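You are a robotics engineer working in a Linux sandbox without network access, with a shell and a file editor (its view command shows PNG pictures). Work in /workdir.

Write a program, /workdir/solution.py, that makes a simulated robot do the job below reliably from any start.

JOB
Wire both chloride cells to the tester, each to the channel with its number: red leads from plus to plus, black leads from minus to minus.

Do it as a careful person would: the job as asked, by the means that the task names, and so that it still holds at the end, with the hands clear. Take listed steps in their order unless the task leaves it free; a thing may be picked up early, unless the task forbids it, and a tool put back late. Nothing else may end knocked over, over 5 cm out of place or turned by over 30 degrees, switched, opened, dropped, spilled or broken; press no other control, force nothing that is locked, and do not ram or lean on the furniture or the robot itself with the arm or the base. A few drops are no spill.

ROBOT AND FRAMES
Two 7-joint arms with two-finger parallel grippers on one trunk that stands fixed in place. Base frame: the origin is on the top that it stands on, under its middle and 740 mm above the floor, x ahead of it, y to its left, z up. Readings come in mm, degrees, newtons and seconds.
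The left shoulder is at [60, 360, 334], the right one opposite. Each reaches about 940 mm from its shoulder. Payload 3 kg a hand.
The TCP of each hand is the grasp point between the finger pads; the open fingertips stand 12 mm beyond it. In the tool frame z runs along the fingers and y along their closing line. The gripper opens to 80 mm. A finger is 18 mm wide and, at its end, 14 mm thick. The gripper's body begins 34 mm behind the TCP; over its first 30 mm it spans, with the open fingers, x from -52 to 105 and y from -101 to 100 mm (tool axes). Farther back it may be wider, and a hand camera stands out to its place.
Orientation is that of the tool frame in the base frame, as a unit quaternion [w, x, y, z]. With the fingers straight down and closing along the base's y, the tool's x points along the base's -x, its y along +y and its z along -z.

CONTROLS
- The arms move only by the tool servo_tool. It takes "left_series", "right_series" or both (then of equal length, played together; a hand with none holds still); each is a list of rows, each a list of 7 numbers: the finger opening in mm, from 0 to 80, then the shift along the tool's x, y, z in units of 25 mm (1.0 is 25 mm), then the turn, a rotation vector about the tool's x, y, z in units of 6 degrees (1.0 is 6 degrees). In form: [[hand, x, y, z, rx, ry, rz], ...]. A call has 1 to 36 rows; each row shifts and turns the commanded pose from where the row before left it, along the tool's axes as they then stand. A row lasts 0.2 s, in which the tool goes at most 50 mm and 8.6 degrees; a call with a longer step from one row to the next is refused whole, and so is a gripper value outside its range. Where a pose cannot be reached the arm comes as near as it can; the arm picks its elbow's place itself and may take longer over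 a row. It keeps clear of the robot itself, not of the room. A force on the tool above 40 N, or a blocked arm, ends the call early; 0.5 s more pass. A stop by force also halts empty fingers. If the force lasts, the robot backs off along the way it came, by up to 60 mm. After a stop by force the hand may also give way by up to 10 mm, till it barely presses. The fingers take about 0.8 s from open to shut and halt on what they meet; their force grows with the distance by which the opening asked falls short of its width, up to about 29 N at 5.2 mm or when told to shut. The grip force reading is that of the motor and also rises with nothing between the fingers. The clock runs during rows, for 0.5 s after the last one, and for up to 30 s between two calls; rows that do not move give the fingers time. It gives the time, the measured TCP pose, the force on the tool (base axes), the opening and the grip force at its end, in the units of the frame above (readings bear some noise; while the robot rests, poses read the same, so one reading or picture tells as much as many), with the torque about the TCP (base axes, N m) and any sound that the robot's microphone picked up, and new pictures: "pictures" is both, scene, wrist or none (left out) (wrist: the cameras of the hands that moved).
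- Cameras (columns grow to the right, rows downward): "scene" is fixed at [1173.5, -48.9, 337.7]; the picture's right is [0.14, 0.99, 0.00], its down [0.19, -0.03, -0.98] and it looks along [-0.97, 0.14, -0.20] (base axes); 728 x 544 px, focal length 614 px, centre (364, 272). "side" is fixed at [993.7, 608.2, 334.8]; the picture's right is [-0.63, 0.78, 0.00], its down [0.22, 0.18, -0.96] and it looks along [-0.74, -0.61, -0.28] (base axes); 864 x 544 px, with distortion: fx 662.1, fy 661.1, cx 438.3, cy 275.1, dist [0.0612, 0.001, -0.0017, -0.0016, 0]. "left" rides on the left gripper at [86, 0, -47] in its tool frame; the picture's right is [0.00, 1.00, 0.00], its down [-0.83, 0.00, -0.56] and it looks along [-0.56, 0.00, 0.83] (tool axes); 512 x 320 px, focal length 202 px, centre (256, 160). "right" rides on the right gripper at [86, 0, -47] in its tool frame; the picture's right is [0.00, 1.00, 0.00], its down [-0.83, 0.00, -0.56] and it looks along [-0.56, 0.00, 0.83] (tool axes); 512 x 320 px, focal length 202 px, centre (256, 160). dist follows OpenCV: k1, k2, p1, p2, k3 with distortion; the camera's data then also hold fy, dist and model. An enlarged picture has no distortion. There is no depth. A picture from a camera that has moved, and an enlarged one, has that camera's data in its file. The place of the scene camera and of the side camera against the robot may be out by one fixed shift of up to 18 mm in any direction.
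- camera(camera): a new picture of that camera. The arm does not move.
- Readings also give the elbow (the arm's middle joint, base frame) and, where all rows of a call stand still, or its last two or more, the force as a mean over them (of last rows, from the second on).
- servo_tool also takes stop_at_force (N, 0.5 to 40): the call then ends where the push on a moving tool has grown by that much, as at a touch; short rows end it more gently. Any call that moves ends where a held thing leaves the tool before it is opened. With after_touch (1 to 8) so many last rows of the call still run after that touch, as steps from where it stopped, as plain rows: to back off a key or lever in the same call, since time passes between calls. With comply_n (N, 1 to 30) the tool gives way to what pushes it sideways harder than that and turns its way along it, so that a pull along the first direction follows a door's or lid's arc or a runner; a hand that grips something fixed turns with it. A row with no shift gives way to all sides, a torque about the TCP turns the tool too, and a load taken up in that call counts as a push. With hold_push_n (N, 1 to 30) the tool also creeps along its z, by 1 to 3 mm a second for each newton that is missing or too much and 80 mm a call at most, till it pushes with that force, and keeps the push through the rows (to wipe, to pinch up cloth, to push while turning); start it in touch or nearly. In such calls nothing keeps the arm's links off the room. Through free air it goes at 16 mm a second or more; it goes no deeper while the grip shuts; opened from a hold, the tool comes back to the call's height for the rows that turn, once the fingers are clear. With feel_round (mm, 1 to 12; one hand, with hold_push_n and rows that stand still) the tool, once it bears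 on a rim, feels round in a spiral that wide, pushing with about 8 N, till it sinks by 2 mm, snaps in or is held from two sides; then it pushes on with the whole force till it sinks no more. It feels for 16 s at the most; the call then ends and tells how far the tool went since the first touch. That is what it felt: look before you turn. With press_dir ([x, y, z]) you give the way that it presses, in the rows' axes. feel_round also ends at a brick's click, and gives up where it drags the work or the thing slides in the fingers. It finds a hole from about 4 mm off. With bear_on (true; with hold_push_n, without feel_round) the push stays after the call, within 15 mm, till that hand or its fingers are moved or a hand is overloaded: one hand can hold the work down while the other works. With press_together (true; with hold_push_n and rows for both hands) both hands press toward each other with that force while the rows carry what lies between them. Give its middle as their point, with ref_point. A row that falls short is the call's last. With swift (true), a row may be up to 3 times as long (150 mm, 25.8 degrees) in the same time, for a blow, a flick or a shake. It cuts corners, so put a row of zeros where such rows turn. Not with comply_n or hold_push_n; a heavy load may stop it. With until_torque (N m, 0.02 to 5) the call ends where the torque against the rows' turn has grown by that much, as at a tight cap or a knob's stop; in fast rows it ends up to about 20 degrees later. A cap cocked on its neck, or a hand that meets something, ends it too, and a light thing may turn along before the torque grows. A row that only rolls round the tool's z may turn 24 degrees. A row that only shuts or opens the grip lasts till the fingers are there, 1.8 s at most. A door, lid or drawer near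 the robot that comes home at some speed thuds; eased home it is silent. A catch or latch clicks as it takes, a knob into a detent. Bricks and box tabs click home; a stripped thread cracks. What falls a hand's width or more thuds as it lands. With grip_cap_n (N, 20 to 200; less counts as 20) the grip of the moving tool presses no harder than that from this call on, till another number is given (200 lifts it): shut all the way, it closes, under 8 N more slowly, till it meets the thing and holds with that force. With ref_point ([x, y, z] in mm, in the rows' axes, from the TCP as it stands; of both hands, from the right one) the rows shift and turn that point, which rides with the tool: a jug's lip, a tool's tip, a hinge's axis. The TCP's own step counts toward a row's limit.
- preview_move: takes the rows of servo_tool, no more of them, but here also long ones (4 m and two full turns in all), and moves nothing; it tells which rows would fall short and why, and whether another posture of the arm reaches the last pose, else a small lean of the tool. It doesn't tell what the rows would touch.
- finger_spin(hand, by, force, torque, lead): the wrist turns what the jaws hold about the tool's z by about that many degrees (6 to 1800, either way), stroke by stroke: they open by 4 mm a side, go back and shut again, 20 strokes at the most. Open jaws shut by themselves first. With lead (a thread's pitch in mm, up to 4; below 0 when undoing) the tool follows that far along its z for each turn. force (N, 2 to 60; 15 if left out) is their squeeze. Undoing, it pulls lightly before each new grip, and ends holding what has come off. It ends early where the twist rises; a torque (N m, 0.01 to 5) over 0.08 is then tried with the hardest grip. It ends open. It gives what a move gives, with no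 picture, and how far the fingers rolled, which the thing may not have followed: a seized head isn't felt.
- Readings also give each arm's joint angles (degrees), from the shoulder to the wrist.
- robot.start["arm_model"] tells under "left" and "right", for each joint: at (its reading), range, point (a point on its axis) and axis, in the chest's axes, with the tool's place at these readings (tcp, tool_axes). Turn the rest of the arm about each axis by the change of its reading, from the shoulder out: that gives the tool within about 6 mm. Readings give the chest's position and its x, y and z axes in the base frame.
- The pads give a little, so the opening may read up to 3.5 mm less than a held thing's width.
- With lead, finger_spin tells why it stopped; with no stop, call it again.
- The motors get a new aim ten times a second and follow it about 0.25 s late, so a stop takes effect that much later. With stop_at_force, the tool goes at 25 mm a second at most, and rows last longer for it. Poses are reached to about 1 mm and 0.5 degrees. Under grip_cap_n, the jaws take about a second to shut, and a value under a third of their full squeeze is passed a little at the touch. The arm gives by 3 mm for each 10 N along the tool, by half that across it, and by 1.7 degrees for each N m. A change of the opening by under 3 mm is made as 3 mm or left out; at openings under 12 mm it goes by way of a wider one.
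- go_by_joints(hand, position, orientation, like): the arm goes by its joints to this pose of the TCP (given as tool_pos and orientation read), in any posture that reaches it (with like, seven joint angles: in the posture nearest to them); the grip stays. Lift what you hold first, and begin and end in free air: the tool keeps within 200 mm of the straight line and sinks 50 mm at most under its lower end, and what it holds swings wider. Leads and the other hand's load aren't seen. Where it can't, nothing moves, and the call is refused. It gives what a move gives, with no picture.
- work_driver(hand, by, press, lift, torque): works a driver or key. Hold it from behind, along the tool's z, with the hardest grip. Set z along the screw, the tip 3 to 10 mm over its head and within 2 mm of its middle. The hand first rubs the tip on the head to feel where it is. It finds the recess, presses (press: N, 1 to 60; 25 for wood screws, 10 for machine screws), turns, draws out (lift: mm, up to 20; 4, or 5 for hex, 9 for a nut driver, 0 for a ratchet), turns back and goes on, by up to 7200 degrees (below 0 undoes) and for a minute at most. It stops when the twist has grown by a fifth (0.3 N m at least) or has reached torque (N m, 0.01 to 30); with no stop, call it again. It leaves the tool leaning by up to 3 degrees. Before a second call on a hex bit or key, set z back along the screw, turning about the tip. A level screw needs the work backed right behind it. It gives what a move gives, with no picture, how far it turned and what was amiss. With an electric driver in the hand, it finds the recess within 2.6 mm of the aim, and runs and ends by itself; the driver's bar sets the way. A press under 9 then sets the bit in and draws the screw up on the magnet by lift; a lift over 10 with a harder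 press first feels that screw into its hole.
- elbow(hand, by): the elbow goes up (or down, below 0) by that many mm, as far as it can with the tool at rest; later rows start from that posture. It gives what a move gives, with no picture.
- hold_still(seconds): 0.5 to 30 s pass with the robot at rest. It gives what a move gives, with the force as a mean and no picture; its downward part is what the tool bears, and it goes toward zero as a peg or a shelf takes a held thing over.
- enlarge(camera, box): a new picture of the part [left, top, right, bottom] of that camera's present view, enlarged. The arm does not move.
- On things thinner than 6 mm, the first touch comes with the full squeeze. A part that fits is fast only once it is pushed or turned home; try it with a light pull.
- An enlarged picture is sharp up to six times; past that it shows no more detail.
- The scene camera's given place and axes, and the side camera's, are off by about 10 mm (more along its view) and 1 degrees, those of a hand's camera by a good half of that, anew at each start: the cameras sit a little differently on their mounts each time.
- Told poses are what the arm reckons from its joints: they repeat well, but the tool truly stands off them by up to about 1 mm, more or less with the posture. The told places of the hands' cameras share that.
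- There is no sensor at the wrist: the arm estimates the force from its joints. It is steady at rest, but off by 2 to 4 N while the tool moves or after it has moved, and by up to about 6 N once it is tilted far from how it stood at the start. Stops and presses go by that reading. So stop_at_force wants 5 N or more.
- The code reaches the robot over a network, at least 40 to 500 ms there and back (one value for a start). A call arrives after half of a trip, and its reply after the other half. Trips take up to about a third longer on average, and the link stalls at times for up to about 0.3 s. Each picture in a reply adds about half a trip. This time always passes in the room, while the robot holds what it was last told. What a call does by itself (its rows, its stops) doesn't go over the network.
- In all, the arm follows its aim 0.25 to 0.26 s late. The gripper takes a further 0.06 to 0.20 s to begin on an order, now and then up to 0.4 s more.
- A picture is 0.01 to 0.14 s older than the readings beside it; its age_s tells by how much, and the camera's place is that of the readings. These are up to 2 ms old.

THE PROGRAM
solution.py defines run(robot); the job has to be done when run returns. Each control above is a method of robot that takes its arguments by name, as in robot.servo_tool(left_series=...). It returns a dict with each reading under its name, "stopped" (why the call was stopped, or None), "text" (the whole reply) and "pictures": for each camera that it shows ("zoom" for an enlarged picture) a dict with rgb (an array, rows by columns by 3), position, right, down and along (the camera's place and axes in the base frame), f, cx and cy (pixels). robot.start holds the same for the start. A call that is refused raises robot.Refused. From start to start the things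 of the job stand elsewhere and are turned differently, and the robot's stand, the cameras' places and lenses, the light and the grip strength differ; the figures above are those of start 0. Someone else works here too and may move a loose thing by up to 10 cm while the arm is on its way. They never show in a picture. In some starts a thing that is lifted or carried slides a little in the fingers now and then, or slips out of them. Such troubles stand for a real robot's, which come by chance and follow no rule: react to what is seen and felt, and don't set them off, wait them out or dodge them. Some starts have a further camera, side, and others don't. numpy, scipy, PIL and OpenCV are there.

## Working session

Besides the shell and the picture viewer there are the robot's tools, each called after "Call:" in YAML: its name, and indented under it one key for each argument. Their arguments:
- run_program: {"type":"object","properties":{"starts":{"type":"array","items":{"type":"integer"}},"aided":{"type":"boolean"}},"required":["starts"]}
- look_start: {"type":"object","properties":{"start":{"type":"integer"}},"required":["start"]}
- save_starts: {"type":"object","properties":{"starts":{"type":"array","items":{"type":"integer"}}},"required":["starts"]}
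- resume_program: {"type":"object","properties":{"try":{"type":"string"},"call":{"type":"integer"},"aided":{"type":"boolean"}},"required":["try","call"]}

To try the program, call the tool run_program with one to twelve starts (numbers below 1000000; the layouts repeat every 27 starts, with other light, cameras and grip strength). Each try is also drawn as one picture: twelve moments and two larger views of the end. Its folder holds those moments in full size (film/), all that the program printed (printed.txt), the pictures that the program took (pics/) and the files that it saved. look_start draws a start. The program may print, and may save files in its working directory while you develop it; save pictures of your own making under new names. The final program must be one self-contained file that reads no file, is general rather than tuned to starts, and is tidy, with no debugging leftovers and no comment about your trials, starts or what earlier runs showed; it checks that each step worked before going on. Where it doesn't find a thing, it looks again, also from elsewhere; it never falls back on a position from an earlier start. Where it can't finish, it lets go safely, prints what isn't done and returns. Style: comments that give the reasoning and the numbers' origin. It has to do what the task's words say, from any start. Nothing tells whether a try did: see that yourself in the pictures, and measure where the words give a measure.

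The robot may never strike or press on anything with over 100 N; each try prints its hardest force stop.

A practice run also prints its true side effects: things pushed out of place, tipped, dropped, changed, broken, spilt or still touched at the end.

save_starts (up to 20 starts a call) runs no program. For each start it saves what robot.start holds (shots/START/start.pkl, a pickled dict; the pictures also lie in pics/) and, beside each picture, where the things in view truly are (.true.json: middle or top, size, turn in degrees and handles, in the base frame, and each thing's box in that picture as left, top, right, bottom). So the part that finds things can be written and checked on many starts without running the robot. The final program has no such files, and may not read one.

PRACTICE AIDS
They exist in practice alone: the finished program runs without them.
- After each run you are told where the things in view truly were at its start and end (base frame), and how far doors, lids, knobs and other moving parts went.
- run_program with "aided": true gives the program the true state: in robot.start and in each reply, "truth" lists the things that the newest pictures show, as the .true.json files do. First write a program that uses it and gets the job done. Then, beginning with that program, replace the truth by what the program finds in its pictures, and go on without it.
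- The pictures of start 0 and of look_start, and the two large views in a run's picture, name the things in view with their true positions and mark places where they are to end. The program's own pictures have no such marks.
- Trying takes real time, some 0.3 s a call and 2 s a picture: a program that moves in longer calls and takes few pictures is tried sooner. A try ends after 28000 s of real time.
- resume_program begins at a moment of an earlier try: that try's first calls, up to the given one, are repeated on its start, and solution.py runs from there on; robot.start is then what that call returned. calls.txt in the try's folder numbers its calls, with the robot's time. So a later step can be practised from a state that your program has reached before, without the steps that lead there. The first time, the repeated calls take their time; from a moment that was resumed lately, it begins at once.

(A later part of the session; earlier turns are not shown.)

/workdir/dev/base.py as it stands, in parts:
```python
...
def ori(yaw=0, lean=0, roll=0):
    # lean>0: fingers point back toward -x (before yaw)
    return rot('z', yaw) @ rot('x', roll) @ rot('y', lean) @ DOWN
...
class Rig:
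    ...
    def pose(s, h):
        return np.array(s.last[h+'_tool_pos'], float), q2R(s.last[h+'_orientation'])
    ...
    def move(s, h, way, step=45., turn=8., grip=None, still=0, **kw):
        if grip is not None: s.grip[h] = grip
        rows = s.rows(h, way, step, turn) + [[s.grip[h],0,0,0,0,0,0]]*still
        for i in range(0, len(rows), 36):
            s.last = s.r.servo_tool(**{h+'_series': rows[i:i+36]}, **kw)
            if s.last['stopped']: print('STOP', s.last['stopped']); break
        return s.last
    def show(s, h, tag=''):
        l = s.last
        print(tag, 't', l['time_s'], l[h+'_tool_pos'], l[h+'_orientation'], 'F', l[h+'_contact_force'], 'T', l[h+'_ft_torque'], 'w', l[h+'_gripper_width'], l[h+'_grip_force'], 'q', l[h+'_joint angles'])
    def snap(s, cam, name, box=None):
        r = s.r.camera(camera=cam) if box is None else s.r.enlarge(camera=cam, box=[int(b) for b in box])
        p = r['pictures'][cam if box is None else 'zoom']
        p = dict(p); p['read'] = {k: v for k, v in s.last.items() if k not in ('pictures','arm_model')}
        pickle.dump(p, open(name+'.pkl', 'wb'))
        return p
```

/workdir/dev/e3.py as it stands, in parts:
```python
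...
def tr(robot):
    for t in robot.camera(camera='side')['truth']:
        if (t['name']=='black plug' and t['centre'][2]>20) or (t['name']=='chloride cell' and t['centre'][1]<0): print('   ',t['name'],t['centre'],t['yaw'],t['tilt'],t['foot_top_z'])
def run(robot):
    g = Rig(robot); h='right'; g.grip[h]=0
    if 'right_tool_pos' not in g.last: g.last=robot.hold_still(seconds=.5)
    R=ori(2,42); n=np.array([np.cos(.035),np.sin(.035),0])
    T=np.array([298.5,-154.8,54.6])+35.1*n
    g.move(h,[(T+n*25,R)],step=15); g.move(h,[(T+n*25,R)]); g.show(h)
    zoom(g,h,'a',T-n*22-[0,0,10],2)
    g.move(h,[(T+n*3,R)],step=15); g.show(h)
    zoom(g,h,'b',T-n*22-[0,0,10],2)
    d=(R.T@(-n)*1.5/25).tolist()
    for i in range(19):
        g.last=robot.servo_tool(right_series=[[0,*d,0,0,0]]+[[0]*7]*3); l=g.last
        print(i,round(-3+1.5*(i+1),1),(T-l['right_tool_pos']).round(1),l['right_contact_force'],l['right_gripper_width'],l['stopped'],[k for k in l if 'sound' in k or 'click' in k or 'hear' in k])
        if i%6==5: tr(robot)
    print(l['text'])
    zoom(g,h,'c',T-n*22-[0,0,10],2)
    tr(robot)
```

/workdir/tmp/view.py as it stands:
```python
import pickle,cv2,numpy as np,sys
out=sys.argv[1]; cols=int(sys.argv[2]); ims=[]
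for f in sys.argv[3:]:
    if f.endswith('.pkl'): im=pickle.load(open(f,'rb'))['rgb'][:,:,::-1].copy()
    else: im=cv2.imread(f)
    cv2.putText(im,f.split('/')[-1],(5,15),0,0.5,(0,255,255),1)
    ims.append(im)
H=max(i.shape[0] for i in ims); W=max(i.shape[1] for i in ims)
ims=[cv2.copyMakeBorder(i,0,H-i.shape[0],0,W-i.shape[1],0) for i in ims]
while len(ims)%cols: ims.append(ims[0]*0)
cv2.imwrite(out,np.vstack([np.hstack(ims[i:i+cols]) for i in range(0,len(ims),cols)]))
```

Call:
run_program:
  starts: [0]

```text
start 0: the program ran to its end; ended at 70 s after 65 calls; force stops 0; side effects: none; picture: runs/007_start0/film.png
truly, at the start (base frame, mm): black lead middle [509.0, -234.0, 3.0]; black plug middle [408.0, -304.0, 7.0], turned 94.0 degrees; black plug middle [399.0, -181.0, 7.0], turned 94.0 degrees; red lead middle [492.0, 121.0, 4.0]; red plug middle [425.0, 19.0, 7.0], turned 116.0 degrees; red plug middle [369.0, 129.0, 7.0], turned 117.0 degrees; black lead middle [551.0, 26.0, 3.0]; black plug middle [447.0, -40.0, 7.0], turned 92.0 degrees; black plug middle [443.0, 84.0, 7.0], turned 92.0 degrees; red lead middle [534.0, 419.0, 3.0]; red plug middle [477.0, 310.0, 7.0], turned 122.0 degrees; red plug middle [411.0, 415.0, 7.0], turned 122.0 degrees; chloride cell middle [242.0, 318.0, 72.0], turned 88.0 degrees; chloride cell middle [235.0, -205.0, 72.0], turned 92.0 degrees
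truly, at the end (base frame, mm): black lead middle [509.0, -234.0, 3.0]; black plug middle [408.0, -304.0, 7.0], turned 94.0 degrees; black plug middle [399.0, -181.0, 7.0], turned 94.0 degrees; red lead middle [492.0, 121.0, 4.0]; red plug middle [425.0, 19.0, 7.0], turned 116.0 degrees; red plug middle [369.0, 129.0, 7.0], turned 117.0 degrees; black lead middle [551.0, 26.0, 3.0]; black plug middle [447.0, -40.0, 7.0], turned 92.0 degrees; black plug middle [443.0, 84.0, 7.0], turned 92.0 degrees; red lead middle [534.0, 419.0, 3.0]; red plug middle [477.0, 310.0, 7.0], turned 122.0 degrees; red plug middle [411.0, 415.0, 7.0], turned 122.0 degrees; chloride cell middle [242.0, 318.0, 72.0], turned 88.0 degrees; chloride cell middle [235.0, -205.0, 72.0], turned 92.0 degrees
0.3 [487.4, 49.7, 41.1] [-0.412, -0.203, 0.883, -0.096] F [-1.8, 0.9, 0.7] T [0.15, 0.06, 0.08] w 79.9 0.1 q [31.2, 67.2, 15.0, 57.9, -0.7, 104.4, 17.6]
 t 38.7 [470.7, 58.0, 172.3] [-0.514, -0.002, 0.858, 0.0] F [-1.5, 1.6, 2.2] T [-0.11, -0.09, 0.5] w 79.9 0.0 q [16.9, 40.8, 11.4, 89.5, 19.3, 106.4, 25.2]
 t 40.4 [449.5, -38.3, 172.4] [-0.446, 0.23, 0.857, 0.117] F [-1.2, 2.3, 0.8] T [-0.23, 0.08, 0.27] w 79.9 0.0 q [30.5, 50.6, 16.5, 70.0, 1.9, 114.0, 17.3]
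 t 43.5 [449.7, 150.3, 174.0] [-0.445, -0.227, 0.858, -0.119] F [-0.4, 2.0, 1.0] T [-0.24, 0.1, 0.33] w 79.9 0.0 q [7.9, 19.9, 5.9, 121.1, 32.8, 85.0, 26.9]
 t 46.0 [442.2, 58.8, 191.2] [-0.31, -0.001, 0.951, 0.003] F [-0.7, 1.8, 2.0] T [-0.31, -0.07, 0.25] w 79.9 0.1 q [19.7, 18.6, 12.4, 115.1, 14.7, 78.5, 25.7]
 t 47.7 [425.2, 56.8, 92.7] [-0.572, -0.001, 0.82, -0.002] F [0.2, 3.3, 2.9] T [-0.17, -0.04, 0.63] w 79.9 0.0 q [16.4, 48.5, 13.1, 93.3, 20.2, 102.5, 23.4]
 t 48.9 [410.4, -2.9, 62.2] [-0.464, 0.001, 0.886, 0.003] F [-0.4, 2.2, 1.5] T [-0.33, 0.14, 0.4] w 79.9 0.0 q [22.9, 45.3, 14.0, 98.8, 19.8, 84.5, 26.3]
 t 50.9 [409.9, 115.7, 62.1] [-0.463, 0.0, 0.887, -0.002] F [-0.2, 2.6, 1.6] T [-0.21, -0.09, 0.46] w 79.9 0.0 q [15.9, 36.9, 10.0, 113.1, 16.0, 81.8, 16.7]
 t 52.7 [438.6, 316.6, 102.1] [-0.544, 0.0, 0.839, -0.003] F [-0.2, 1.5, 2.5] T [-0.14, -0.18, 0.53] w 79.9 0.0 q [3.4, 35.9, 0.8, 110.6, 3.9, 99.2, 2.5]
 t 55.0 [417.1, 240.8, 102.0] [-0.451, 0.192, 0.866, 0.102] F [-1.3, 3.0, 0.7] T [-0.37, 0.06, 0.38] w 79.9 0.0 q [13.1, 28.3, 7.5, 119.8, -6.5, 87.4, 0.3]
 t 57.1 [417.4, 391.3, 102.2] [-0.45, -0.193, 0.866, -0.103] F [-0.3, 0.8, 1.6] T [0.18, -0.19, 0.27] w 79.9 0.1 q [-5.6, 25.1, -5.7, 125.3, 13.5, 84.4, 4.9]
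 t 59.0 [321.3, 315.9, 239.4] [-0.342, 0.0, 0.94, 0.002] F [-0.6, 1.2, 0.3] T [-0.18, 0.27, 0.21] w 79.9 0.1 q [4.4, -15.5, 2.2, 149.3, 4.4, 86.1, 4.4]
 t 62.0 [486.4, 84.8, 68.6] [-0.294, -0.013, 0.956, -0.004] F [-2.0, 1.3, 1.5] T [-0.23, -0.01, 0.27] w 79.9 0.1 q [16.9, 34.1, 11.2, 111.3, 10.8, 65.8, 22.4]
 t 63.1 [488.6, 85.7, 45.3] [-0.293, -0.018, 0.956, -0.005] F [-0.3, 1.4, 1.7] T [-0.21, 0.06, 0.2] w 79.9 0.0 q [17.0, 37.0, 10.9, 110.6, 10.8, 63.5, 22.2]
 t 64.4 [486.2, 135.8, 49.0] [-0.293, -0.018, 0.956, -0.006] F [-1.0, 2.7, 0.1] T [-0.21, -0.18, 0.38] w 79.9 0.0 q [13.9, 33.5, 9.3, 115.9, 9.9, 62.6, 18.3]
 t 65.8 [512.2, 85.7, 40.0] [-0.422, -0.014, 0.907, -0.004] F [-1.4, 1.8, 1.7] T [-0.26, -0.01, 0.42] w 79.9 0.2 q [14.7, 50.4, 11.1, 89.9, 11.8, 86.2, 21.5]
```

```bash
cd /workdir; d=runs/007_start0; python3 tmp/view.py tmp/v.png 3 $d/tright{0,1,4}.pkl $d/tleft{3,5}.pkl $d/top.pkl $d/cright{0,1,3}.pkl $d/pright{1,3}.pkl $d/pleft1.pkl
```

```text
(no output)
```

View /workdir/tmp/v.png

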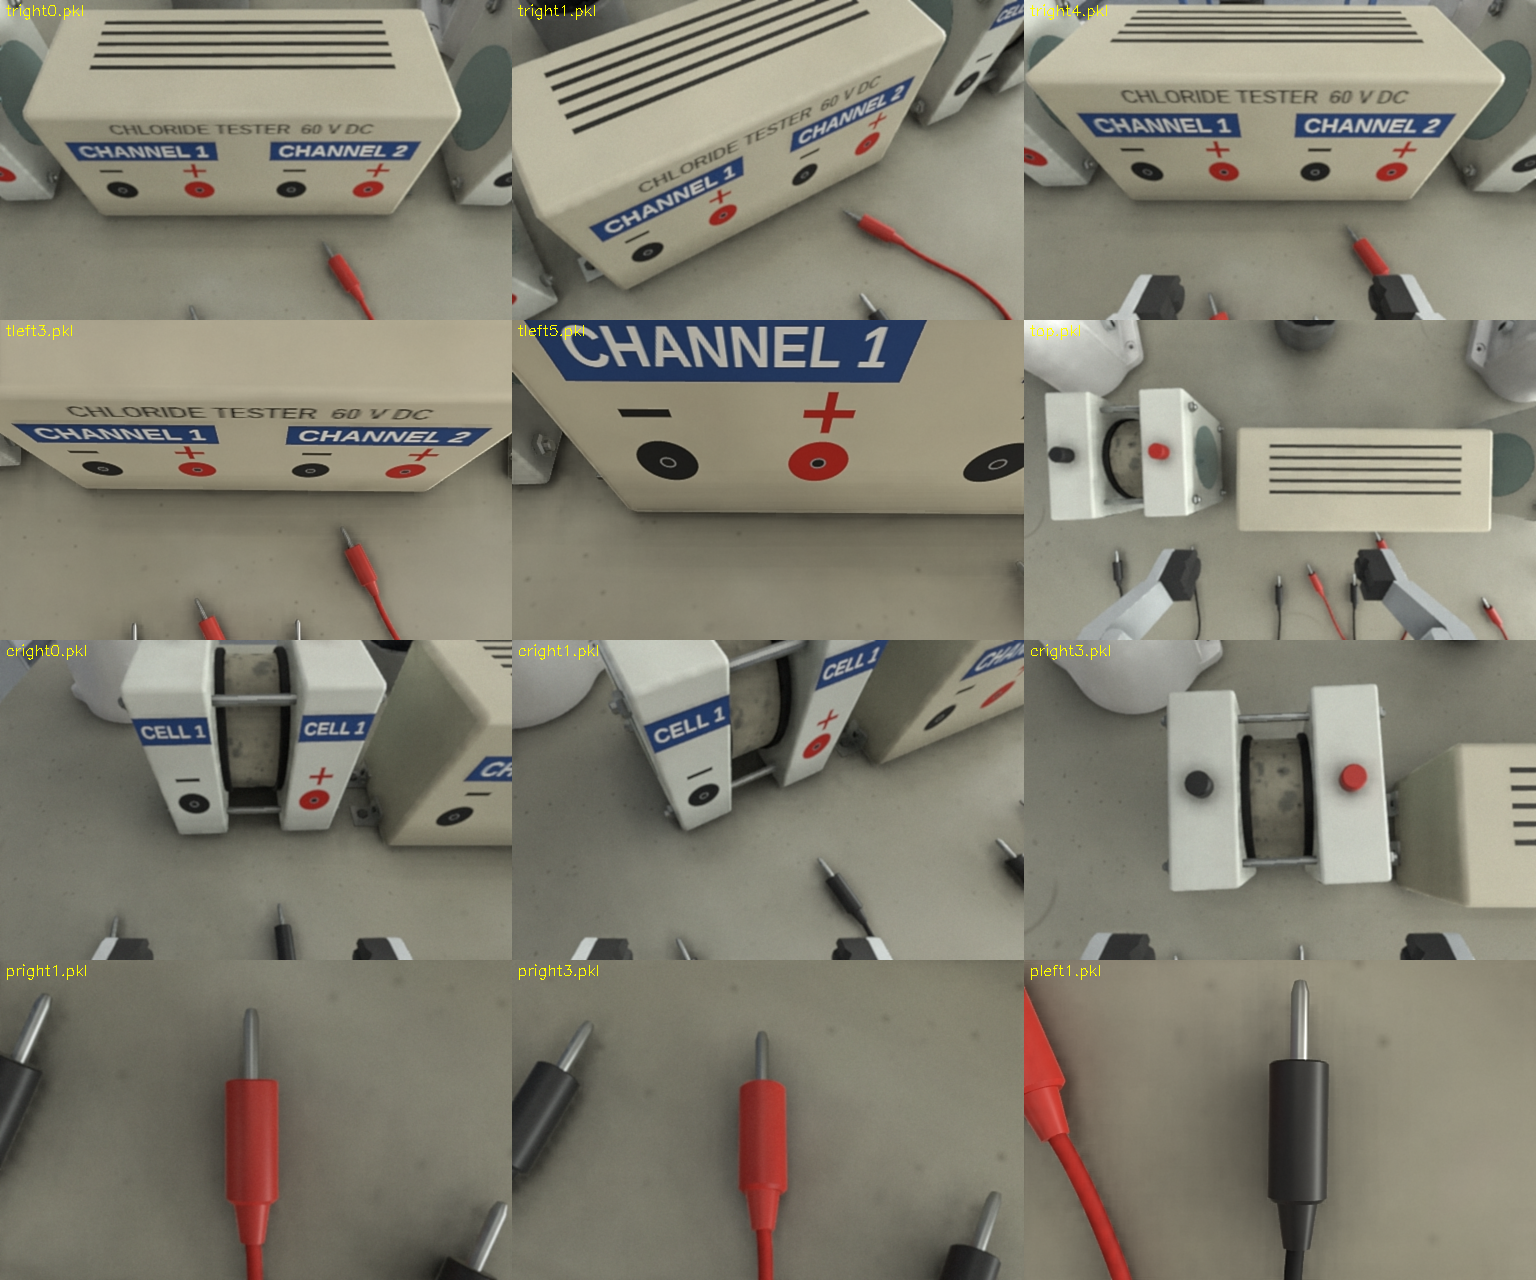

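```bash
cd /workdir; sed -n 1,7p runs/007_start0/printed.txt | cut -c1-200; cat > dev/t_face.py <<'E'
import sys,pickle,cv2,numpy as np
from scipy.optimize import least_squares
from scipy.ndimage import map_coordinates
from scipy.spatial.transform import Rotation as Rot
np.set_printoptions(suppress=True,linewidth=200)
D='runs/007_start0/'
def cam(p,m):
    C=np.stack([p['right'],p['down'],p['along']],1); U,_,V=np.linalg.svd(C); C=U@V
    return p['position']+C@m[:3], C@Rot.from_rotvec(np.radians(m[3:6])).as_matrix()
def proj(p,m,X):
    o,C=cam(p,m); d=(X-o)@C; return d[...,:2]/d[...,2:]*p['f']+[p['cx'],p['cy']]
def W(b,t,z):
    a=np.radians(b[2]); return np.stack([b[0]-np.sin(a)*t,b[1]+np.cos(a)*t,z+0*t],-1)
def model(g,kind):
    # g: socket ts..., z, r, label c, w, z0, z1
    ts=[-g[0],-g[1],g[1],g[0]] if kind=='t' else [-g[0],g[0]]
    P=[];N=[]; th=np.linspace(0,2*np.pi,32,endpoint=False)
    for t in ts:
        n=np.c_[np.cos(th),np.sin(th)]; P.append([t,g[2]]+g[3]*n); N.append(n)
    for c in (-g[4],g[4]):
        s=np.linspace(-.85,.85,16); e=np.linspace(-.5,.5,6); zm=(g[6]+g[7])/2; hh=(g[7]-g[6])/2
        for z,k in ((g[6],-1),(g[7],1)): P.append(np.c_[c+s*g[5],s*0+z]); N.append(np.tile([0,k],(16,1)))
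        if kind=='t':
          for k in (-1,1): P.append(np.c_[e*0+c+k*g[5],zm+e*hh]); N.append(np.tile([k,0],(6,1)))
    return np.vstack(P),np.vstack(N)
def edges(p,m,b,g,kind,reach):
    P,N=model(g,kind); T=np.c_[-N[:,1],N[:,0]]
    u=proj(p,m,W(b,*P.T)); t=proj(p,m,W(b,*(P+.1*T).T))-u; t/=np.linalg.norm(t,axis=1)[:,None]; n=np.c_[t[:,1],-t[:,0]]
    n*=np.sign(((proj(p,m,W(b,*(P+.1*N).T))-u)*n).sum(1))[:,None]
    s=np.arange(-reach,reach+.01,.25); q=u[:,None]+n[:,None]*s[None,:,None]
    G=cv2.GaussianBlur(p['rgb'][...,1].astype(np.float32),(0,0),.7)
    pr=map_coordinates(G,[q[...,1]-.5,q[...,0]-.5],order=3,mode='nearest')
    d=np.gradient(pr,axis=1); k=d.argmax(1); i=np.arange(len(k)); ok=(k>0)&(k<len(s)-1)&(d[i,k]>2)&(u[:,0]>5)&(u[:,0]<507)&(u[:,1]>5)&(u[:,1]<315)
    k=k.clip(1,len(s)-2); a,bb,c=d[i,k-1],d[i,k],d[i,k+1]; off=s[k]+.25*.5*(a-c)/np.minimum(a-2*bb+c,-1e-6)
    return u+n*off[:,None],n,ok
if __name__=='__main__':
  for h,m0,cb in (('right',[.5,-1.9,-3.9,-.5,.2,.1],[299.8,-202.8,2]),('left',[-1,-3,15,0,0,0],[307,316,-2])):
    V=[('t',pickle.load(open(f'{D}t{h}{i}.pkl','rb'))) for i in range(7)]+[('c',pickle.load(open(f'{D}c{h}{i}.pkl','rb'))) for i in range(3)]
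    x=np.r_[m0,[315,58,0],[100,38,44,12.2,69,51,78,98],cb,[48,0,44,12.2,48,21,95,113]]
    def un(x,k): return (x[:6],x[6:9],x[9:17]) if k=='t' else (x[:6],x[17:20],x[20:28])
    for it,reach in enumerate([20,14,10,8,6,4,3,2,2]):
        E=[edges(p,*un(x,k),k,reach) for k,p in V]
        def res(y):
            o=[]
            for (k,p),(u,n,ok) in zip(V,E):
                m,b,g=un(y,k); o.append((((proj(p,m,W(b,*model(g,k)[0].T))-u)*n).sum(1))*ok)
            w=np.full(28,1e-3); w[[9,10,11,12,13,14,15,16,20,21,22,23,24,25,26,27]]=30 if it<3 else 1e-3
            return np.r_[np.concatenate(o),(y-x)*w]
        r=least_squares(res,x,loss='cauchy',f_scale=max(reach/5,.3)); x=r.x
    print(h,'mount',x[:6].round(2),'\n tester',x[6:9].round(2),x[9:17].round(2),'\n cell',x[17:20].round(2),x[20:].round(2))
    i=0;o=[]
    for u,n,ok in E: o.append((round(float(np.median(abs(r.fun[i:i+len(ok)][ok]))),2),int(ok.sum()))); i+=len(ok)
    print(o)
    pickle.dump(x,open(f'tmp/x{h}.pkl','wb'))
E
python3 dev/t_face.py
```

```text
 t 4.1 [468.6, 56.9, 172.5] [-0.514, 0.001, 0.858, -0.002] F [-0.9, 0.9, 1.3] T [0.1, -0.07, 0.05] w 79.9 0.1 q [24.5, 52.0, 14.1, 71.0, 24.0, 109.2, 35.8]
 t 5.8 [449.5, -39.2, 171.6] [-0.446, 0.229, 0.857, 0.121] F [-2.3, 3.4, -0.1] T [-0.12, -0.1, 0.1] w 79.9 0.2 q [15.6, 25.1, 9.5, 114.3, 39.3, 81.1, 34.4]
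 t 8.5 [448.2, 127.5, 172.4] [-0.454, -0.173, 0.869, -0.088] F [-0.3, 2.1, 1.4] T [0.17, 0.02, 0.16] w 79.9 0.1 q [38.2, 72.4, 17.8, 30.9, 8.8, 127.5, 31.4]
 t 10.3 [442.0, 56.5, 191.6] [-0.308, -0.001, 0.951, -0.001] F [-0.9, 3.0, -1.6] T [-0.1, 0.23, 0.23] w 79.9 0.1 q [27.8, 29.2, 14.2, 99.4, 16.3, 80.5, 35.0]
 t 12.0 [425.6, 56.4, 93.9] [-0.574, 0.0, 0.819, -0.001] F [-1.3, 0.9, 0.6] T [0.13, -0.11, -0.01] w 79.9 0.2 q [23.4, 59.1, 16.8, 75.0, 24.5, 105.8, 33.7]
 t 13.2 [410.6, -3.1, 61.9] [-0.465, 0.003, 0.885, 0.003] F [-0.5, 2.1, 0.4] T [0.03, 0.15, 0.24] w 79.9 0.0 q [22.5, 44.6, 13.5, 100.1, 20.4, 84.0, 25.5]
 t 14.5 [410.1, 117.5, 63.0] [-0.457, -0.002, 0.889, -0.006] F [-1.5, 0.1, -0.6] T [0.04, -0.25, -0.01] w 79.9 0.0 q [30.6, 56.5, 16.5, 78.5, 21.2, 88.8, 36.1]
right mount [ 1.51 -1.81 -4.73 -0.39  0.09 -0.1 ] 
 tester [316.38  50.15   0.04] [ 99.06  36.98  45.15  11.73  68.05  49.83  82.15 101.59] 
 cell [ 301.71 -201.92    2.47] [ 47.49   0.    45.39  11.66 184.5   92.48  99.39 116.83]
[(0.14, 216), (0.17, 216), (0.14, 216), (0.28, 216), (0.09, 216), (0.36, 149), (0.29, 134), (0.09, 64), (0.13, 64), (0.09, 64)]
left mount [-2.44  2.   12.73  0.04 -0.5  -0.63] 
 tester [314.4   49.3    0.11] [99.01 36.99 43.96 12.04 68.09 49.98 80.8  85.39] 
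 cell [305.88 314.81  -1.75] [ 47.59   0.    43.49  12.02 151.54  54.99  97.51 115.35]
[(0.12, 215), (0.13, 213), (0.13, 215), (0.12, 215), (0.21, 212), (0.19, 128), (0.22, 125), (0.06, 64), (0.11, 64), (0.1, 64)]
```

```bash
cd /workdir; sed -i 's/\[100,38,44,12.2,69,51,78,98\]/[99,37,44,12.2,68,50,81,101]/; s/\[48,0,44,12.2,48,21,95,113\]/[47.5,0,44,12.2,47.5,20,97.5,115.5]/; s/\[315,58,0\]/[315,50,0]/; s/\[20,14,10,8,6,4,3,2,2\]/[10,6,4,4,3,3,2,2]/' dev/t_face.py
sed -i 's/G=cv2.GaussianBlur(p\[.rgb.\]\[...,1\].astype(np.float32),(0,0),.7)/G=cv2.GaussianBlur(255*(p["rgb"][...,1].astype(np.float32)\/255)**GAM,(0,0),.7)/; s/^D=/GAM=float(sys.argv[1]) if len(sys.argv)>1 else 2.2\nD=/; s/(d\[i,k\]>2)/(d[i,k]>1)/; s/30 if it<3 else 1e-3/30 if it<3 else 1e-3; w[[24,25]]=1e3/' dev/t_face.py; for g in 1 1.6 2.2; do python3 dev/t_face.py $g; done
```

```text
right mount [ 1.35 -1.79 -4.81 -0.39  0.12 -0.11] 
 tester [316.4   50.11   0.05] [ 99.09  37.    45.12  11.72  68.08  49.82  82.15 101.57] 
 cell [ 301.79 -201.99    2.47] [ 47.48  -0.    45.47  11.65  47.5   20.    99.44 116.89]
[(0.12, 216), (0.15, 216), (0.12, 216), (0.27, 216), (0.09, 216), (0.4, 149), (0.27, 134), (0.08, 128), (0.1, 121), (0.09, 126)]
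left mount [-2.46  2.01 12.62  0.02 -0.5  -0.63] 
 tester [314.42  49.28   0.11] [ 99.06  37.    43.93  12.05  68.1   50.01  80.81 100.46] 
 cell [305.9  314.8   -1.73] [ 47.62  -0.    43.47  12.02  47.5   20.    97.47 115.33]
[(0.11, 216), (0.11, 216), (0.11, 216), (0.12, 216), (0.2, 216), (0.18, 114), (0.2, 112), (0.08, 128), (0.06, 112), (0.08, 108)]
right mount [ 1.48 -1.75 -4.72 -0.39  0.09 -0.12] 
 tester [316.4   50.07   0.05] [ 99.07  36.99  45.08  11.99  68.06  49.96  81.96 101.73] 
 cell [ 301.79 -201.98    2.47] [ 47.47   0.    45.41  11.93  47.5   20.    99.25 116.94]
[(0.09, 216), (0.11, 216), (0.09, 216), (0.25, 216), (0.09, 216), (0.32, 149), (0.15, 134), (0.08, 128), (0.12, 121), (0.07, 126)]
left mount [-2.44  2.03 12.64  0.03 -0.5  -0.63] 
 tester [314.42  49.29   0.12] [ 99.06  37.01  43.92  12.17  68.11  50.05  80.75 100.51] 
 cell [305.91 314.81  -1.73] [ 47.61  -0.    43.46  12.16  47.5   20.    97.42 115.35]
[(0.1, 216), (0.08, 216), (0.09, 216), (0.1, 216), (0.2, 216), (0.13, 114), (0.15, 112), (0.09, 128), (0.07, 112), (0.1, 108)]
right mount [ 1.54 -1.72 -4.7  -0.39  0.08 -0.12] 
 tester [316.43  50.06   0.05] [ 99.07  37.01  45.04  12.18  68.08  50.05  81.82 101.8 ] 
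 cell [ 301.81 -201.96    2.48] [ 47.47   0.    45.36  12.14  47.5   20.    99.09 116.99]
[(0.09, 216), (0.1, 216), (0.09, 216), (0.25, 216), (0.1, 216), (0.28, 149), (0.1, 134), (0.09, 128), (0.12, 121), (0.07, 125)]
left mount [-2.43  2.04 12.65  0.04 -0.5  -0.64] 
 tester [314.42  49.29   0.12] [ 99.06  37.02  43.92  12.26  68.11  50.09  80.71 100.56] 
 cell [305.91 314.82  -1.73] [ 47.61  -0.    43.46  12.25  47.5   20.    97.38 115.38]
[(0.1, 216), (0.07, 216), (0.08, 216), (0.1, 216), (0.2, 216), (0.1, 114), (0.11, 112), (0.1, 128), (0.08, 112), (0.1, 108)]
```

```bash
cd /workdir; cat > dev/t_plug.py <<'E'
import sys; sys.argv=sys.argv[:1]
exec(open('dev/t_face.py').read().split("if __name__")[0])
def pm(o,x,g):
    # x: front centre, yaw, pitch ; g: r, L, rb0, rb1, Lb
    ya,pi=np.radians(x[3:5]); a=np.array([np.cos(ya)*np.cos(pi),np.sin(ya)*np.cos(pi),np.sin(pi)])
    d=o-x[:3]; sc=d@a; e=d-sc*a; D_=np.linalg.norm(e); e/=D_; w=np.cross(a,e)
    P=[];N=[]
    for s,r in ((np.linspace(1.5,g[1]-2,24),np.full(24,g[0])),(g[1]+np.linspace(.3,.85,8)*g[4],g[2]+np.linspace(.3,.85,8)*(g[3]-g[2]))):
        for k in (-1,1):
            c=r/D_; P.append(x[:3]+s[:,None]*a+r[:,None]*(c[:,None]*e+k*np.sqrt(1-c*c)[:,None]*w)); N.append(np.tile(k*w,(len(s),1)))
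    for s,l,k in ((0,np.array([-.8,-.7,-.6,-.5,.5,.6,.7,.8]),-1),(g[1],np.array([-.85,-.78,.78,.85]),1)):
        sg=np.sign((s-sc)*k)
        P.append(x[:3]+s*a+g[0]*(l[:,None]*w+sg*np.sqrt(1-l*l)[:,None]*e)); N.append(np.tile(k*a,(len(l),1)))
    return np.vstack(P),np.vstack(N)
def ed(p,m,x,g,reach):
    o,_=cam(p,m); P,N=pm(o,x,g); u=proj(p,m,P); n=proj(p,m,P+.1*N)-u; n/=np.linalg.norm(n,axis=1)[:,None]
    s=np.arange(-reach,reach+.01,.25); q=u[:,None]+n[:,None]*s[None,:,None]
    G=cv2.GaussianBlur(255*(p['rgb'][...,1].astype(np.float32)/255)**2.3,(0,0),.7)
    pr=map_coordinates(G,[q[...,1]-.5,q[...,0]-.5],order=3,mode='nearest')
    d=np.gradient(pr,axis=1); k=d.argmax(1); i=np.arange(len(k)); ok=(k>0)&(k<len(s)-1)&(d[i,k]>.3)&(u[:,1]>5)&(u[:,1]<315)
    k=k.clip(1,len(s)-2); a,bb,c=d[i,k-1],d[i,k],d[i,k+1]; off=s[k]+.25*.5*(a-c)/np.minimum(a-2*bb+c,-1e-6)
    return u+n*off[:,None],n,ok
def fit(V,m,x,g,freeg):
    y=np.r_[x,g]
    for it,reach in enumerate([25,14,8,4,3,2,2]):
        E=[ed(p,m,y[:5],y[5:],reach) for p in V]; y0=y.copy()
        w=np.full(10,1e-3); w[9]=1e3
        if it<3: w[[2,4]]=10
        if it<3 or not freeg: w[5:]=1e3
        r=least_squares(lambda y:np.r_[np.concatenate([((proj(p,m,pm(cam(p,m)[0],y[:5],y[5:])[0])-u)*n).sum(1)*ok for p,(u,n,ok) in zip(V,E)]),(y-y0)*w],y,loss='cauchy',f_scale=max(reach/5,.3)); y=r.x
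    return y,np.median(abs(r.fun[:-10]))
for h,c,yaw in (('right',[425,19],26),('left',[443,84],2)):
    m=pickle.load(open(f'tmp/x{h}.pkl','rb'))[:6]
    V=[pickle.load(open(f'{D}p{h}{i}.pkl','rb')) for i in range(4)]
    x=np.r_[c[0]-11*np.cos(np.radians(yaw)),c[1]-11*np.sin(np.radians(yaw)),6.5,yaw,0]
    y,e=fit(V,m,x,[6.5,30,4.3,3,10],True); print(h,y.round(2),round(e,2))
    for p in V:
        print('   ',fit([p],m,y[:5],y[5:],False)[0][:5].round(2),fit([p],m,y[:5],[6.5,30,4.5,3,10],False)[0][:5].round(2))
    p=V[1]; S,L=np.meshgrid(np.arange(-22,50,.05),np.arange(-9,9,.05)); ya=np.radians(y[3])
    X=y[:3]+S[...,None]*[np.cos(ya),np.sin(ya),0]+L[...,None]*[-np.sin(ya),np.cos(ya),0]; u=(proj(p,m,X)-.5).astype(np.float32)
    im=cv2.remap(p['rgb'][:,:,::-1],u[...,0],u[...,1],cv2.INTER_CUBIC)
    for s in range(-20,50,10): cv2.line(im,((s+22)*20,0),((s+22)*20,30),(0,255,255))
    cv2.imwrite(f'tmp/r{h}.png',im)
cv2.imwrite('tmp/v.png',np.vstack([cv2.imread('tmp/rright.png'),cv2.imread('tmp/rleft.png')]))
E
python3 dev/t_plug.py
```

```text
right [416.03  14.3    7.43  26.52  -0.3    6.21  29.13   4.32   2.94  10.  ] 0.25
    [415.96  14.36   6.19  26.5    1.1 ] [415.51  14.15  -1.28  26.28   1.11]
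    [415.93  14.3    8.5   26.46  -1.96] [415.9   14.17   2.01  26.52   1.9 ]
    [416.26  14.18   6.96  26.69   0.01] [417.21  11.86   0.3   27.74   2.88]
    [417.23  14.65   9.82  26.5   -7.09] [414.7   13.29   2.55  26.53  -1.42]
left [431.57  83.33   5.99   1.98  -0.21   6.36  29.41   4.42   3.02  10.  ] 0.21
    [431.59  83.34   6.78   2.06  -1.44] [431.4   83.4    3.7    2.06  -0.49]
    [431.51  83.34   6.52   1.99  -1.25] [431.28  83.39   3.84   1.96  -0.06]
    [431.56  83.27   5.86   1.9   -0.36] [431.38  82.16   3.13   2.28   0.66]
    [432.23  83.23   5.42   1.76   4.04] [431.11  83.26   2.97   1.73   5.24]
```

View /workdir/tmp/v.png

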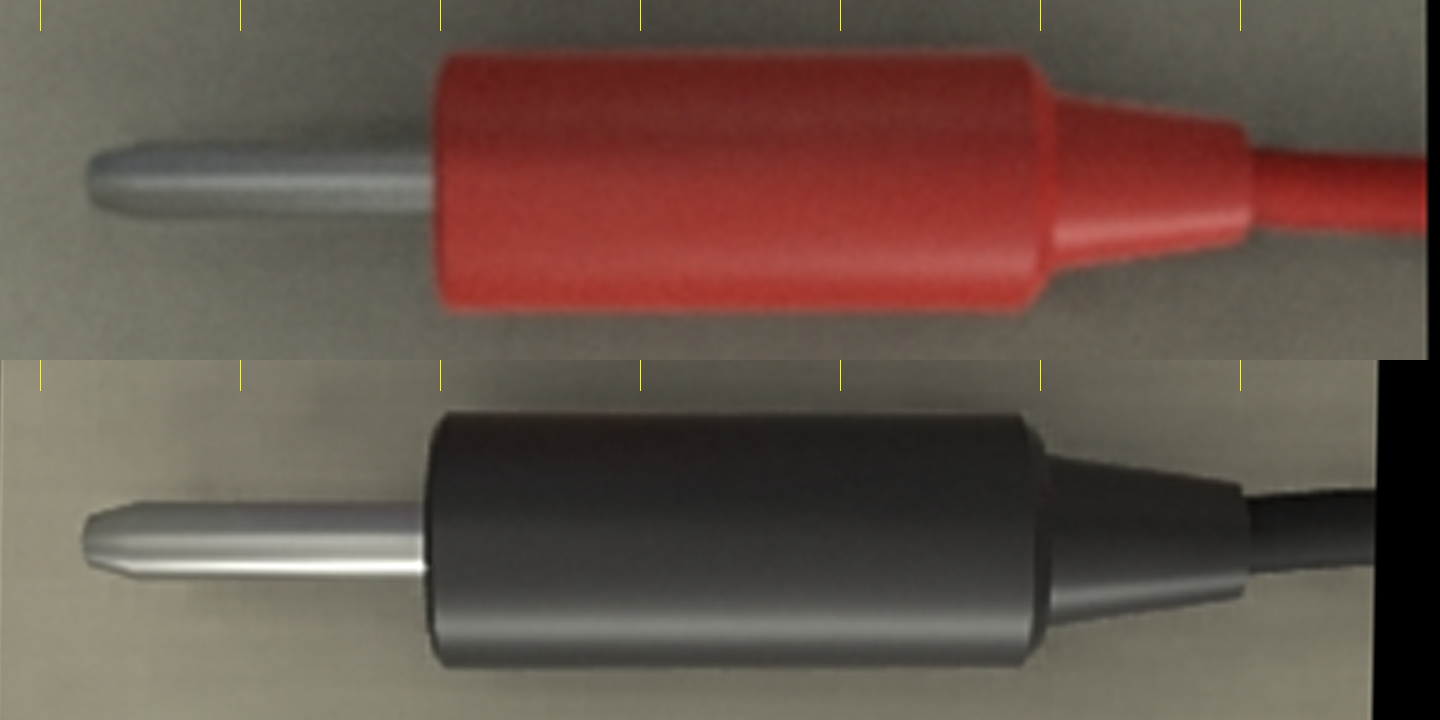

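```bash
cd /workdir; python3 - <<'E'
s=open('dev/e3.py').read()
s=s[:s.index('def run(')]
s+='''
def run(robot):
    g = Rig(robot); h='right'
    R=ori(4,38); c=np.array([412.3,-180.2,15.])
    g.move(h,[(c+[0,0,40],R)],grip=24); g.move(h,[(c+[0,0,5],R)],step=15)
    r=g.move(h,[(c+[0,0,-4],R)],step=2,stop_at_force=6); g.show(h)
    g.move(h,[],grip=0,still=3); g.show(h)
    def pic(n): g.snap(h,n,[171,176,341,282])
    pic('a0')
    g.move(h,[(c+[0,0,30],R)],step=10); pic('a1'); tr(robot)
    R=ori(2,38); n=np.array([np.cos(.035),np.sin(.035),0])
    T0=np.array([298.5,-154.4,53])+42.3*n
    g.move(h,[(T0+n*25,R)],step=15); g.show(h); pic('a2'); tr(robot)
    robot.hold_still(seconds=20); pic('a3'); tr(robot)
    for i,off in enumerate([(0,0,3),(0,0,-3),(0,2.5,2.5)]):
        T=T0+off
        g.move(h,[(T+n*12,R)],step=10); g.move(h,[(T+n*3,R)],step=4,still=1); a=(g.pose(h)[0]-T0).round(1)
        l=g.last=robot.servo_tool(right_series=[[0]*7]*10,hold_push_n=9,feel_round=5,press_dir=(R.T@-n).tolist())
        print(off,a,'->',(g.pose(h)[0]-T0).round(1),l['time_s'],l['right_contact_force'],l['right_gripper_width'],l.get('heard'),l['text'].split('chest axes')[1][52:]); tr(robot)
        g.move(h,[(g.pose(h)[0]+n*35,R)],step=4); g.show(h); tr(robot); pic('b%d'%i)
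    g.move(h,[(T0+n*3,R)],step=4,still=1)
    l=g.last=robot.servo_tool(right_series=[[0]*7]*10,hold_push_n=22,feel_round=5,press_dir=(R.T@-n).tolist())
    print('->',(g.pose(h)[0]-T0).round(1),l['time_s'],l['right_contact_force'],l['right_gripper_width'],l.get('heard'),l['text'].split('chest axes')[1][52:]); tr(robot)
    d=(R.T@n*1.5/25).tolist()
    for i in range(12):
        g.last=robot.servo_tool(right_series=[[0,*d,0,0,0]]+[[0]*7]*2); l=g.last
        print(i,(T0-l['right_tool_pos']).round(1),l['right_contact_force'],l['stopped'],l.get('heard'))
'''
open('dev/e7.py','w').write(s)
E
cat dev/base.py dev/e7.py > solution.py
```

```text
(no output)
```

Call:
resume_program:
  try: "003_start0"
  call: 19
  aided: true

```text
start 0: the program ran to its end; ended at 119 s after 50 calls; force stops 0; side effects: cl black1 lead b is still touched; cl black1 lead is still touched; picture: runs/008_start0/film.png
truly, at the start (base frame, mm): black lead middle [509.0, -234.0, 3.0]; black plug middle [408.0, -304.0, 7.0], turned 94.0 degrees; black plug middle [399.0, -181.0, 7.0], turned 94.0 degrees; red lead middle [492.0, 121.0, 4.0]; red plug middle [425.0, 19.0, 7.0], turned 116.0 degrees; red plug middle [369.0, 129.0, 7.0], turned 117.0 degrees; black lead middle [551.0, 26.0, 3.0]; black plug middle [447.0, -40.0, 7.0], turned 92.0 degrees; black plug middle [443.0, 84.0, 7.0], turned 92.0 degrees; red lead middle [534.0, 419.0, 3.0]; red plug middle [477.0, 310.0, 7.0], turned 122.0 degrees; red plug middle [411.0, 415.0, 7.0], turned 122.0 degrees; chloride cell middle [242.0, 318.0, 72.0], turned 88.0 degrees; chloride cell middle [235.0, -205.0, 72.0], turned 92.0 degrees
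truly, at the end (base frame, mm): black lead middle [432.0, -176.0, 25.0]; black plug middle [406.0, -307.0, 6.0], turned 137.0 degrees; black plug middle [319.0, -150.0, 27.0], turned 113.0 degrees; red lead middle [492.0, 121.0, 4.0]; red plug middle [425.0, 19.0, 7.0], turned 116.0 degrees; red plug middle [369.0, 129.0, 7.0], turned 117.0 degrees; black lead middle [551.0, 26.0, 3.0]; black plug middle [447.0, -40.0, 7.0], turned 92.0 degrees; black plug middle [443.0, 84.0, 7.0], turned 92.0 degrees; red lead middle [534.0, 419.0, 3.0]; red plug middle [477.0, 310.0, 7.0], turned 122.0 degrees; red plug middle [411.0, 415.0, 7.0], turned 122.0 degrees; chloride cell middle [232.0, -203.0, 72.0], turned 95.0 degrees; chloride cell middle [242.0, 318.0, 72.0], turned 88.0 degrees
1.8 None ]
stopped in row 10 (right hand): it sank and bears again, or is held from two sides; the commanded pose is now the measured one
    black plug [321.0, -154.0, 47.0] 92.0 86 [38.0, 56.0]
    chloride cell [235.0, -205.0, 72.0] 92.0 0 [0.0, 144.0]
 t 49.8 [370.3, -152.6, 56.5] [-0.324, -0.017, 0.946, -0.005] F [-0.6, 1.1, -0.2] T [-0.17, 0.03, 0.24] w 11.8 28.8 q [19.5, 22.0, 7.7, 136.0, 14.7, 57.8, 13.5]
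    black plug [356.0, -153.0, 47.0] 92.0 87 [39.0, 56.0]
    chloride cell [235.0, -205.0, 72.0] 92.0 0 [0.0, 144.0]
(0, 0, -3) [ 3.1  0.  -3. ] -> [-6.2 -1.4 -4.3] 66.2 [1.8, 0.1, -0.9] 11.5 None ]
stopped in row 10 (right hand): it sank and bears again, or is held from two sides; the commanded pose is now the measured one
    black plug [323.0, -155.0, 33.0] 101.0 59 [11.0, 55.0]
    chloride cell [235.0, -205.0, 72.0] 92.0 0 [0.0, 144.0]
 t 68.8 [369.1, -154.0, 48.2] [-0.326, -0.017, 0.945, -0.005] F [-1.3, 0.8, -0.4] T [-0.15, 0.12, 0.1] w 11.5 29.2 q [19.1, 23.3, 7.9, 135.8, 14.6, 57.0, 13.3]
    black plug [357.0, -154.0, 33.0] 101.0 62 [12.0, 54.0]
    chloride cell [235.0, -205.0, 72.0] 92.0 0 [0.0, 144.0]
(0, 2.5, 2.5) [3.5 2.2 2. ] -> [-28.5   0.9   6.3] 80.5 [1.5, 0.5, 0.1] 11.1 None ]
stopped in row 10 (right hand): it sank and bears again, or is held from two sides; the commanded pose is now the measured one
    black plug [310.0, -152.0, 38.0] 113.0 20 [8.0, 68.0]
    chloride cell [235.0, -205.0, 72.0] 92.0 0 [0.0, 144.0]
 t 83.1 [346.9, -151.0, 59.2] [-0.322, -0.016, 0.947, -0.004] F [-0.8, 0.5, -0.4] T [0.08, 0.03, 0.06] w 11.1 29.0 q [19.4, 19.4, 9.3, 140.2, 16.2, 55.8, 13.9]
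    black plug [342.0, -151.0, 38.0] 112.0 25 [8.0, 68.0]
    chloride cell [235.0, -205.0, 72.0] 92.0 0 [0.0, 144.0]
-> [-32.2   2.3  -1.6] 104.2 [7.5, -0.3, 8.8] 11.1 None 0, 1.0]]
    black plug [305.0, -150.0, 30.0] 113.0 20 [0.0, 60.0]
    chloride cell [232.0, -203.0, 72.0] 95.0 0 [0.0, 144.0]
0 [32.3 -2.   2. ] [4.8, 1.2, 4.0] None None
1 [32.1 -1.1  3.3] [1.6, 1.1, 2.4] None None
2 [32.  -1.3  4.1] [-1.2, -0.9, 0.7] None None
3 [30.3 -1.3  4.3] [-2.2, -1.3, 0.8] None None
4 [29.3 -1.1  4.3] [-2.2, -1.2, 0.3] None None
5 [27.8 -1.1  4.4] [-1.8, -1.1, -0.1] None None
6 [26.1 -1.6  4.2] [-2.3, -1.6, -0.2] None None
7 [24.9 -1.5  4.2] [-1.7, -2.0, -0.1] None None
8 [23.3 -1.9  4.1] [-1.7, -1.2, -0.4] None None
9 [21.7 -1.7  4.3] [-2.8, -1.0, -0.4] None None
10 [20.  -1.5  4.2] [-2.8, -0.1, -0.7] None None
11 [18.1 -1.8  4.2] [-3.2, 0.1, -0.7] None None
```

```bash
cd /workdir; d=runs/008_start0; cut -c1-420 $d/printed.txt | grep -v 'chloride cell .235.0, -205.0, 72.0. 92' | head -32;  python3 tmp/view.py tmp/v.png 3 $d/a{0,1,3}.pkl $d/b{0,1,2}.pkl
```

```text
STOP stopped in row 5 (right hand): the force on the tool changed by as much as was asked; the commanded pose now lies on the row's line, as far along as the tool got
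 t 16.0 [413.4, -179.9, 15.2] [-0.325, -0.032, 0.945, -0.012] F [0.2, 1.5, -0.2] T [-0.08, 0.21, 0.07] w 24.1 0.0 q [18.0, 31.2, 4.5, 128.3, 10.6, 57.4, 10.0]
 t 17.4 [413.4, -179.9, 15.2] [-0.325, -0.032, 0.945, -0.012] F [0.2, 1.5, -0.7] T [-0.09, 0.22, 0.1] w 11.8 28.8 q [18.0, 31.2, 4.5, 128.3, 10.6, 57.4, 10.0]
    black plug [397.0, -182.0, 36.0] 94.0 90 [29.0, 43.0]
 t 20.4 [365.9, -151.6, 53.0] [-0.326, -0.019, 0.945, -0.005] F [1.0, 0.0, 0.0] T [0.19, 0.06, -0.18] w 11.8 28.5 q [19.7, 22.3, 7.8, 136.4, 15.1, 57.4, 13.3]
    black plug [351.0, -152.0, 44.0] 93.0 90 [38.0, 51.0]
    black plug [351.0, -152.0, 44.0] 92.0 90 [37.0, 51.0]
(0, 0, 3) [3.2 0.7 3.1] -> [-5.5 -0.5  3.6] 47.2 [2.4, 1.2, -0.1] 11.8 None ]
stopped in row 10 (right hand): it sank and bears again, or is held from two sides; the commanded pose is now the measured one
    black plug [321.0, -154.0, 47.0] 92.0 86 [38.0, 56.0]
 t 49.8 [370.3, -152.6, 56.5] [-0.324, -0.017, 0.946, -0.005] F [-0.6, 1.1, -0.2] T [-0.17, 0.03, 0.24] w 11.8 28.8 q [19.5, 22.0, 7.7, 136.0, 14.7, 57.8, 13.5]
    black plug [356.0, -153.0, 47.0] 92.0 87 [39.0, 56.0]
(0, 0, -3) [ 3.1  0.  -3. ] -> [-6.2 -1.4 -4.3] 66.2 [1.8, 0.1, -0.9] 11.5 None ]
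stopped in row 10 (right hand): it sank and bears again, or is held from two sides; the commanded pose is now the measured one
    black plug [323.0, -155.0, 33.0] 101.0 59 [11.0, 55.0]
 t 68.8 [369.1, -154.0, 48.2] [-0.326, -0.017, 0.945, -0.005] F [-1.3, 0.8, -0.4] T [-0.15, 0.12, 0.1] w 11.5 29.2 q [19.1, 23.3, 7.9, 135.8, 14.6, 57.0, 13.3]
    black plug [357.0, -154.0, 33.0] 101.0 62 [12.0, 54.0]
(0, 2.5, 2.5) [3.5 2.2 2. ] -> [-28.5   0.9   6.3] 80.5 [1.5, 0.5, 0.1] 11.1 None ]
stopped in row 10 (right hand): it sank and bears again, or is held from two sides; the commanded pose is now the measured one
    black plug [310.0, -152.0, 38.0] 113.0 20 [8.0, 68.0]
 t 83.1 [346.9, -151.0, 59.2] [-0.322, -0.016, 0.947, -0.004] F [-0.8, 0.5, -0.4] T [0.08, 0.03, 0.06] w 11.1 29.0 q [19.4, 19.4, 9.3, 140.2, 16.2, 55.8, 13.9]
    black plug [342.0, -151.0, 38.0] 112.0 25 [8.0, 68.0]
-> [-32.2   2.3  -1.6] 104.2 [7.5, -0.3, 8.8] 11.1 None 0, 1.0]]
    black plug [305.0, -150.0, 30.0] 113.0 20 [0.0, 60.0]
    chloride cell [232.0, -203.0, 72.0] 95.0 0 [0.0, 144.0]
0 [32.3 -2.   2. ] [4.8, 1.2, 4.0] None None
1 [32.1 -1.1  3.3] [1.6, 1.1, 2.4] None None
2 [32.  -1.3  4.1] [-1.2, -0.9, 0.7] None None
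3 [30.3 -1.3  4.3] [-2.2, -1.3, 0.8] None None
4 [29.3 -1.1  4.3] [-2.2, -1.2, 0.3] None None
5 [27.8 -1.1  4.4] [-1.8, -1.1, -0.1] None None
6 [26.1 -1.6  4.2] [-2.3, -1.6, -0.2] None None
```

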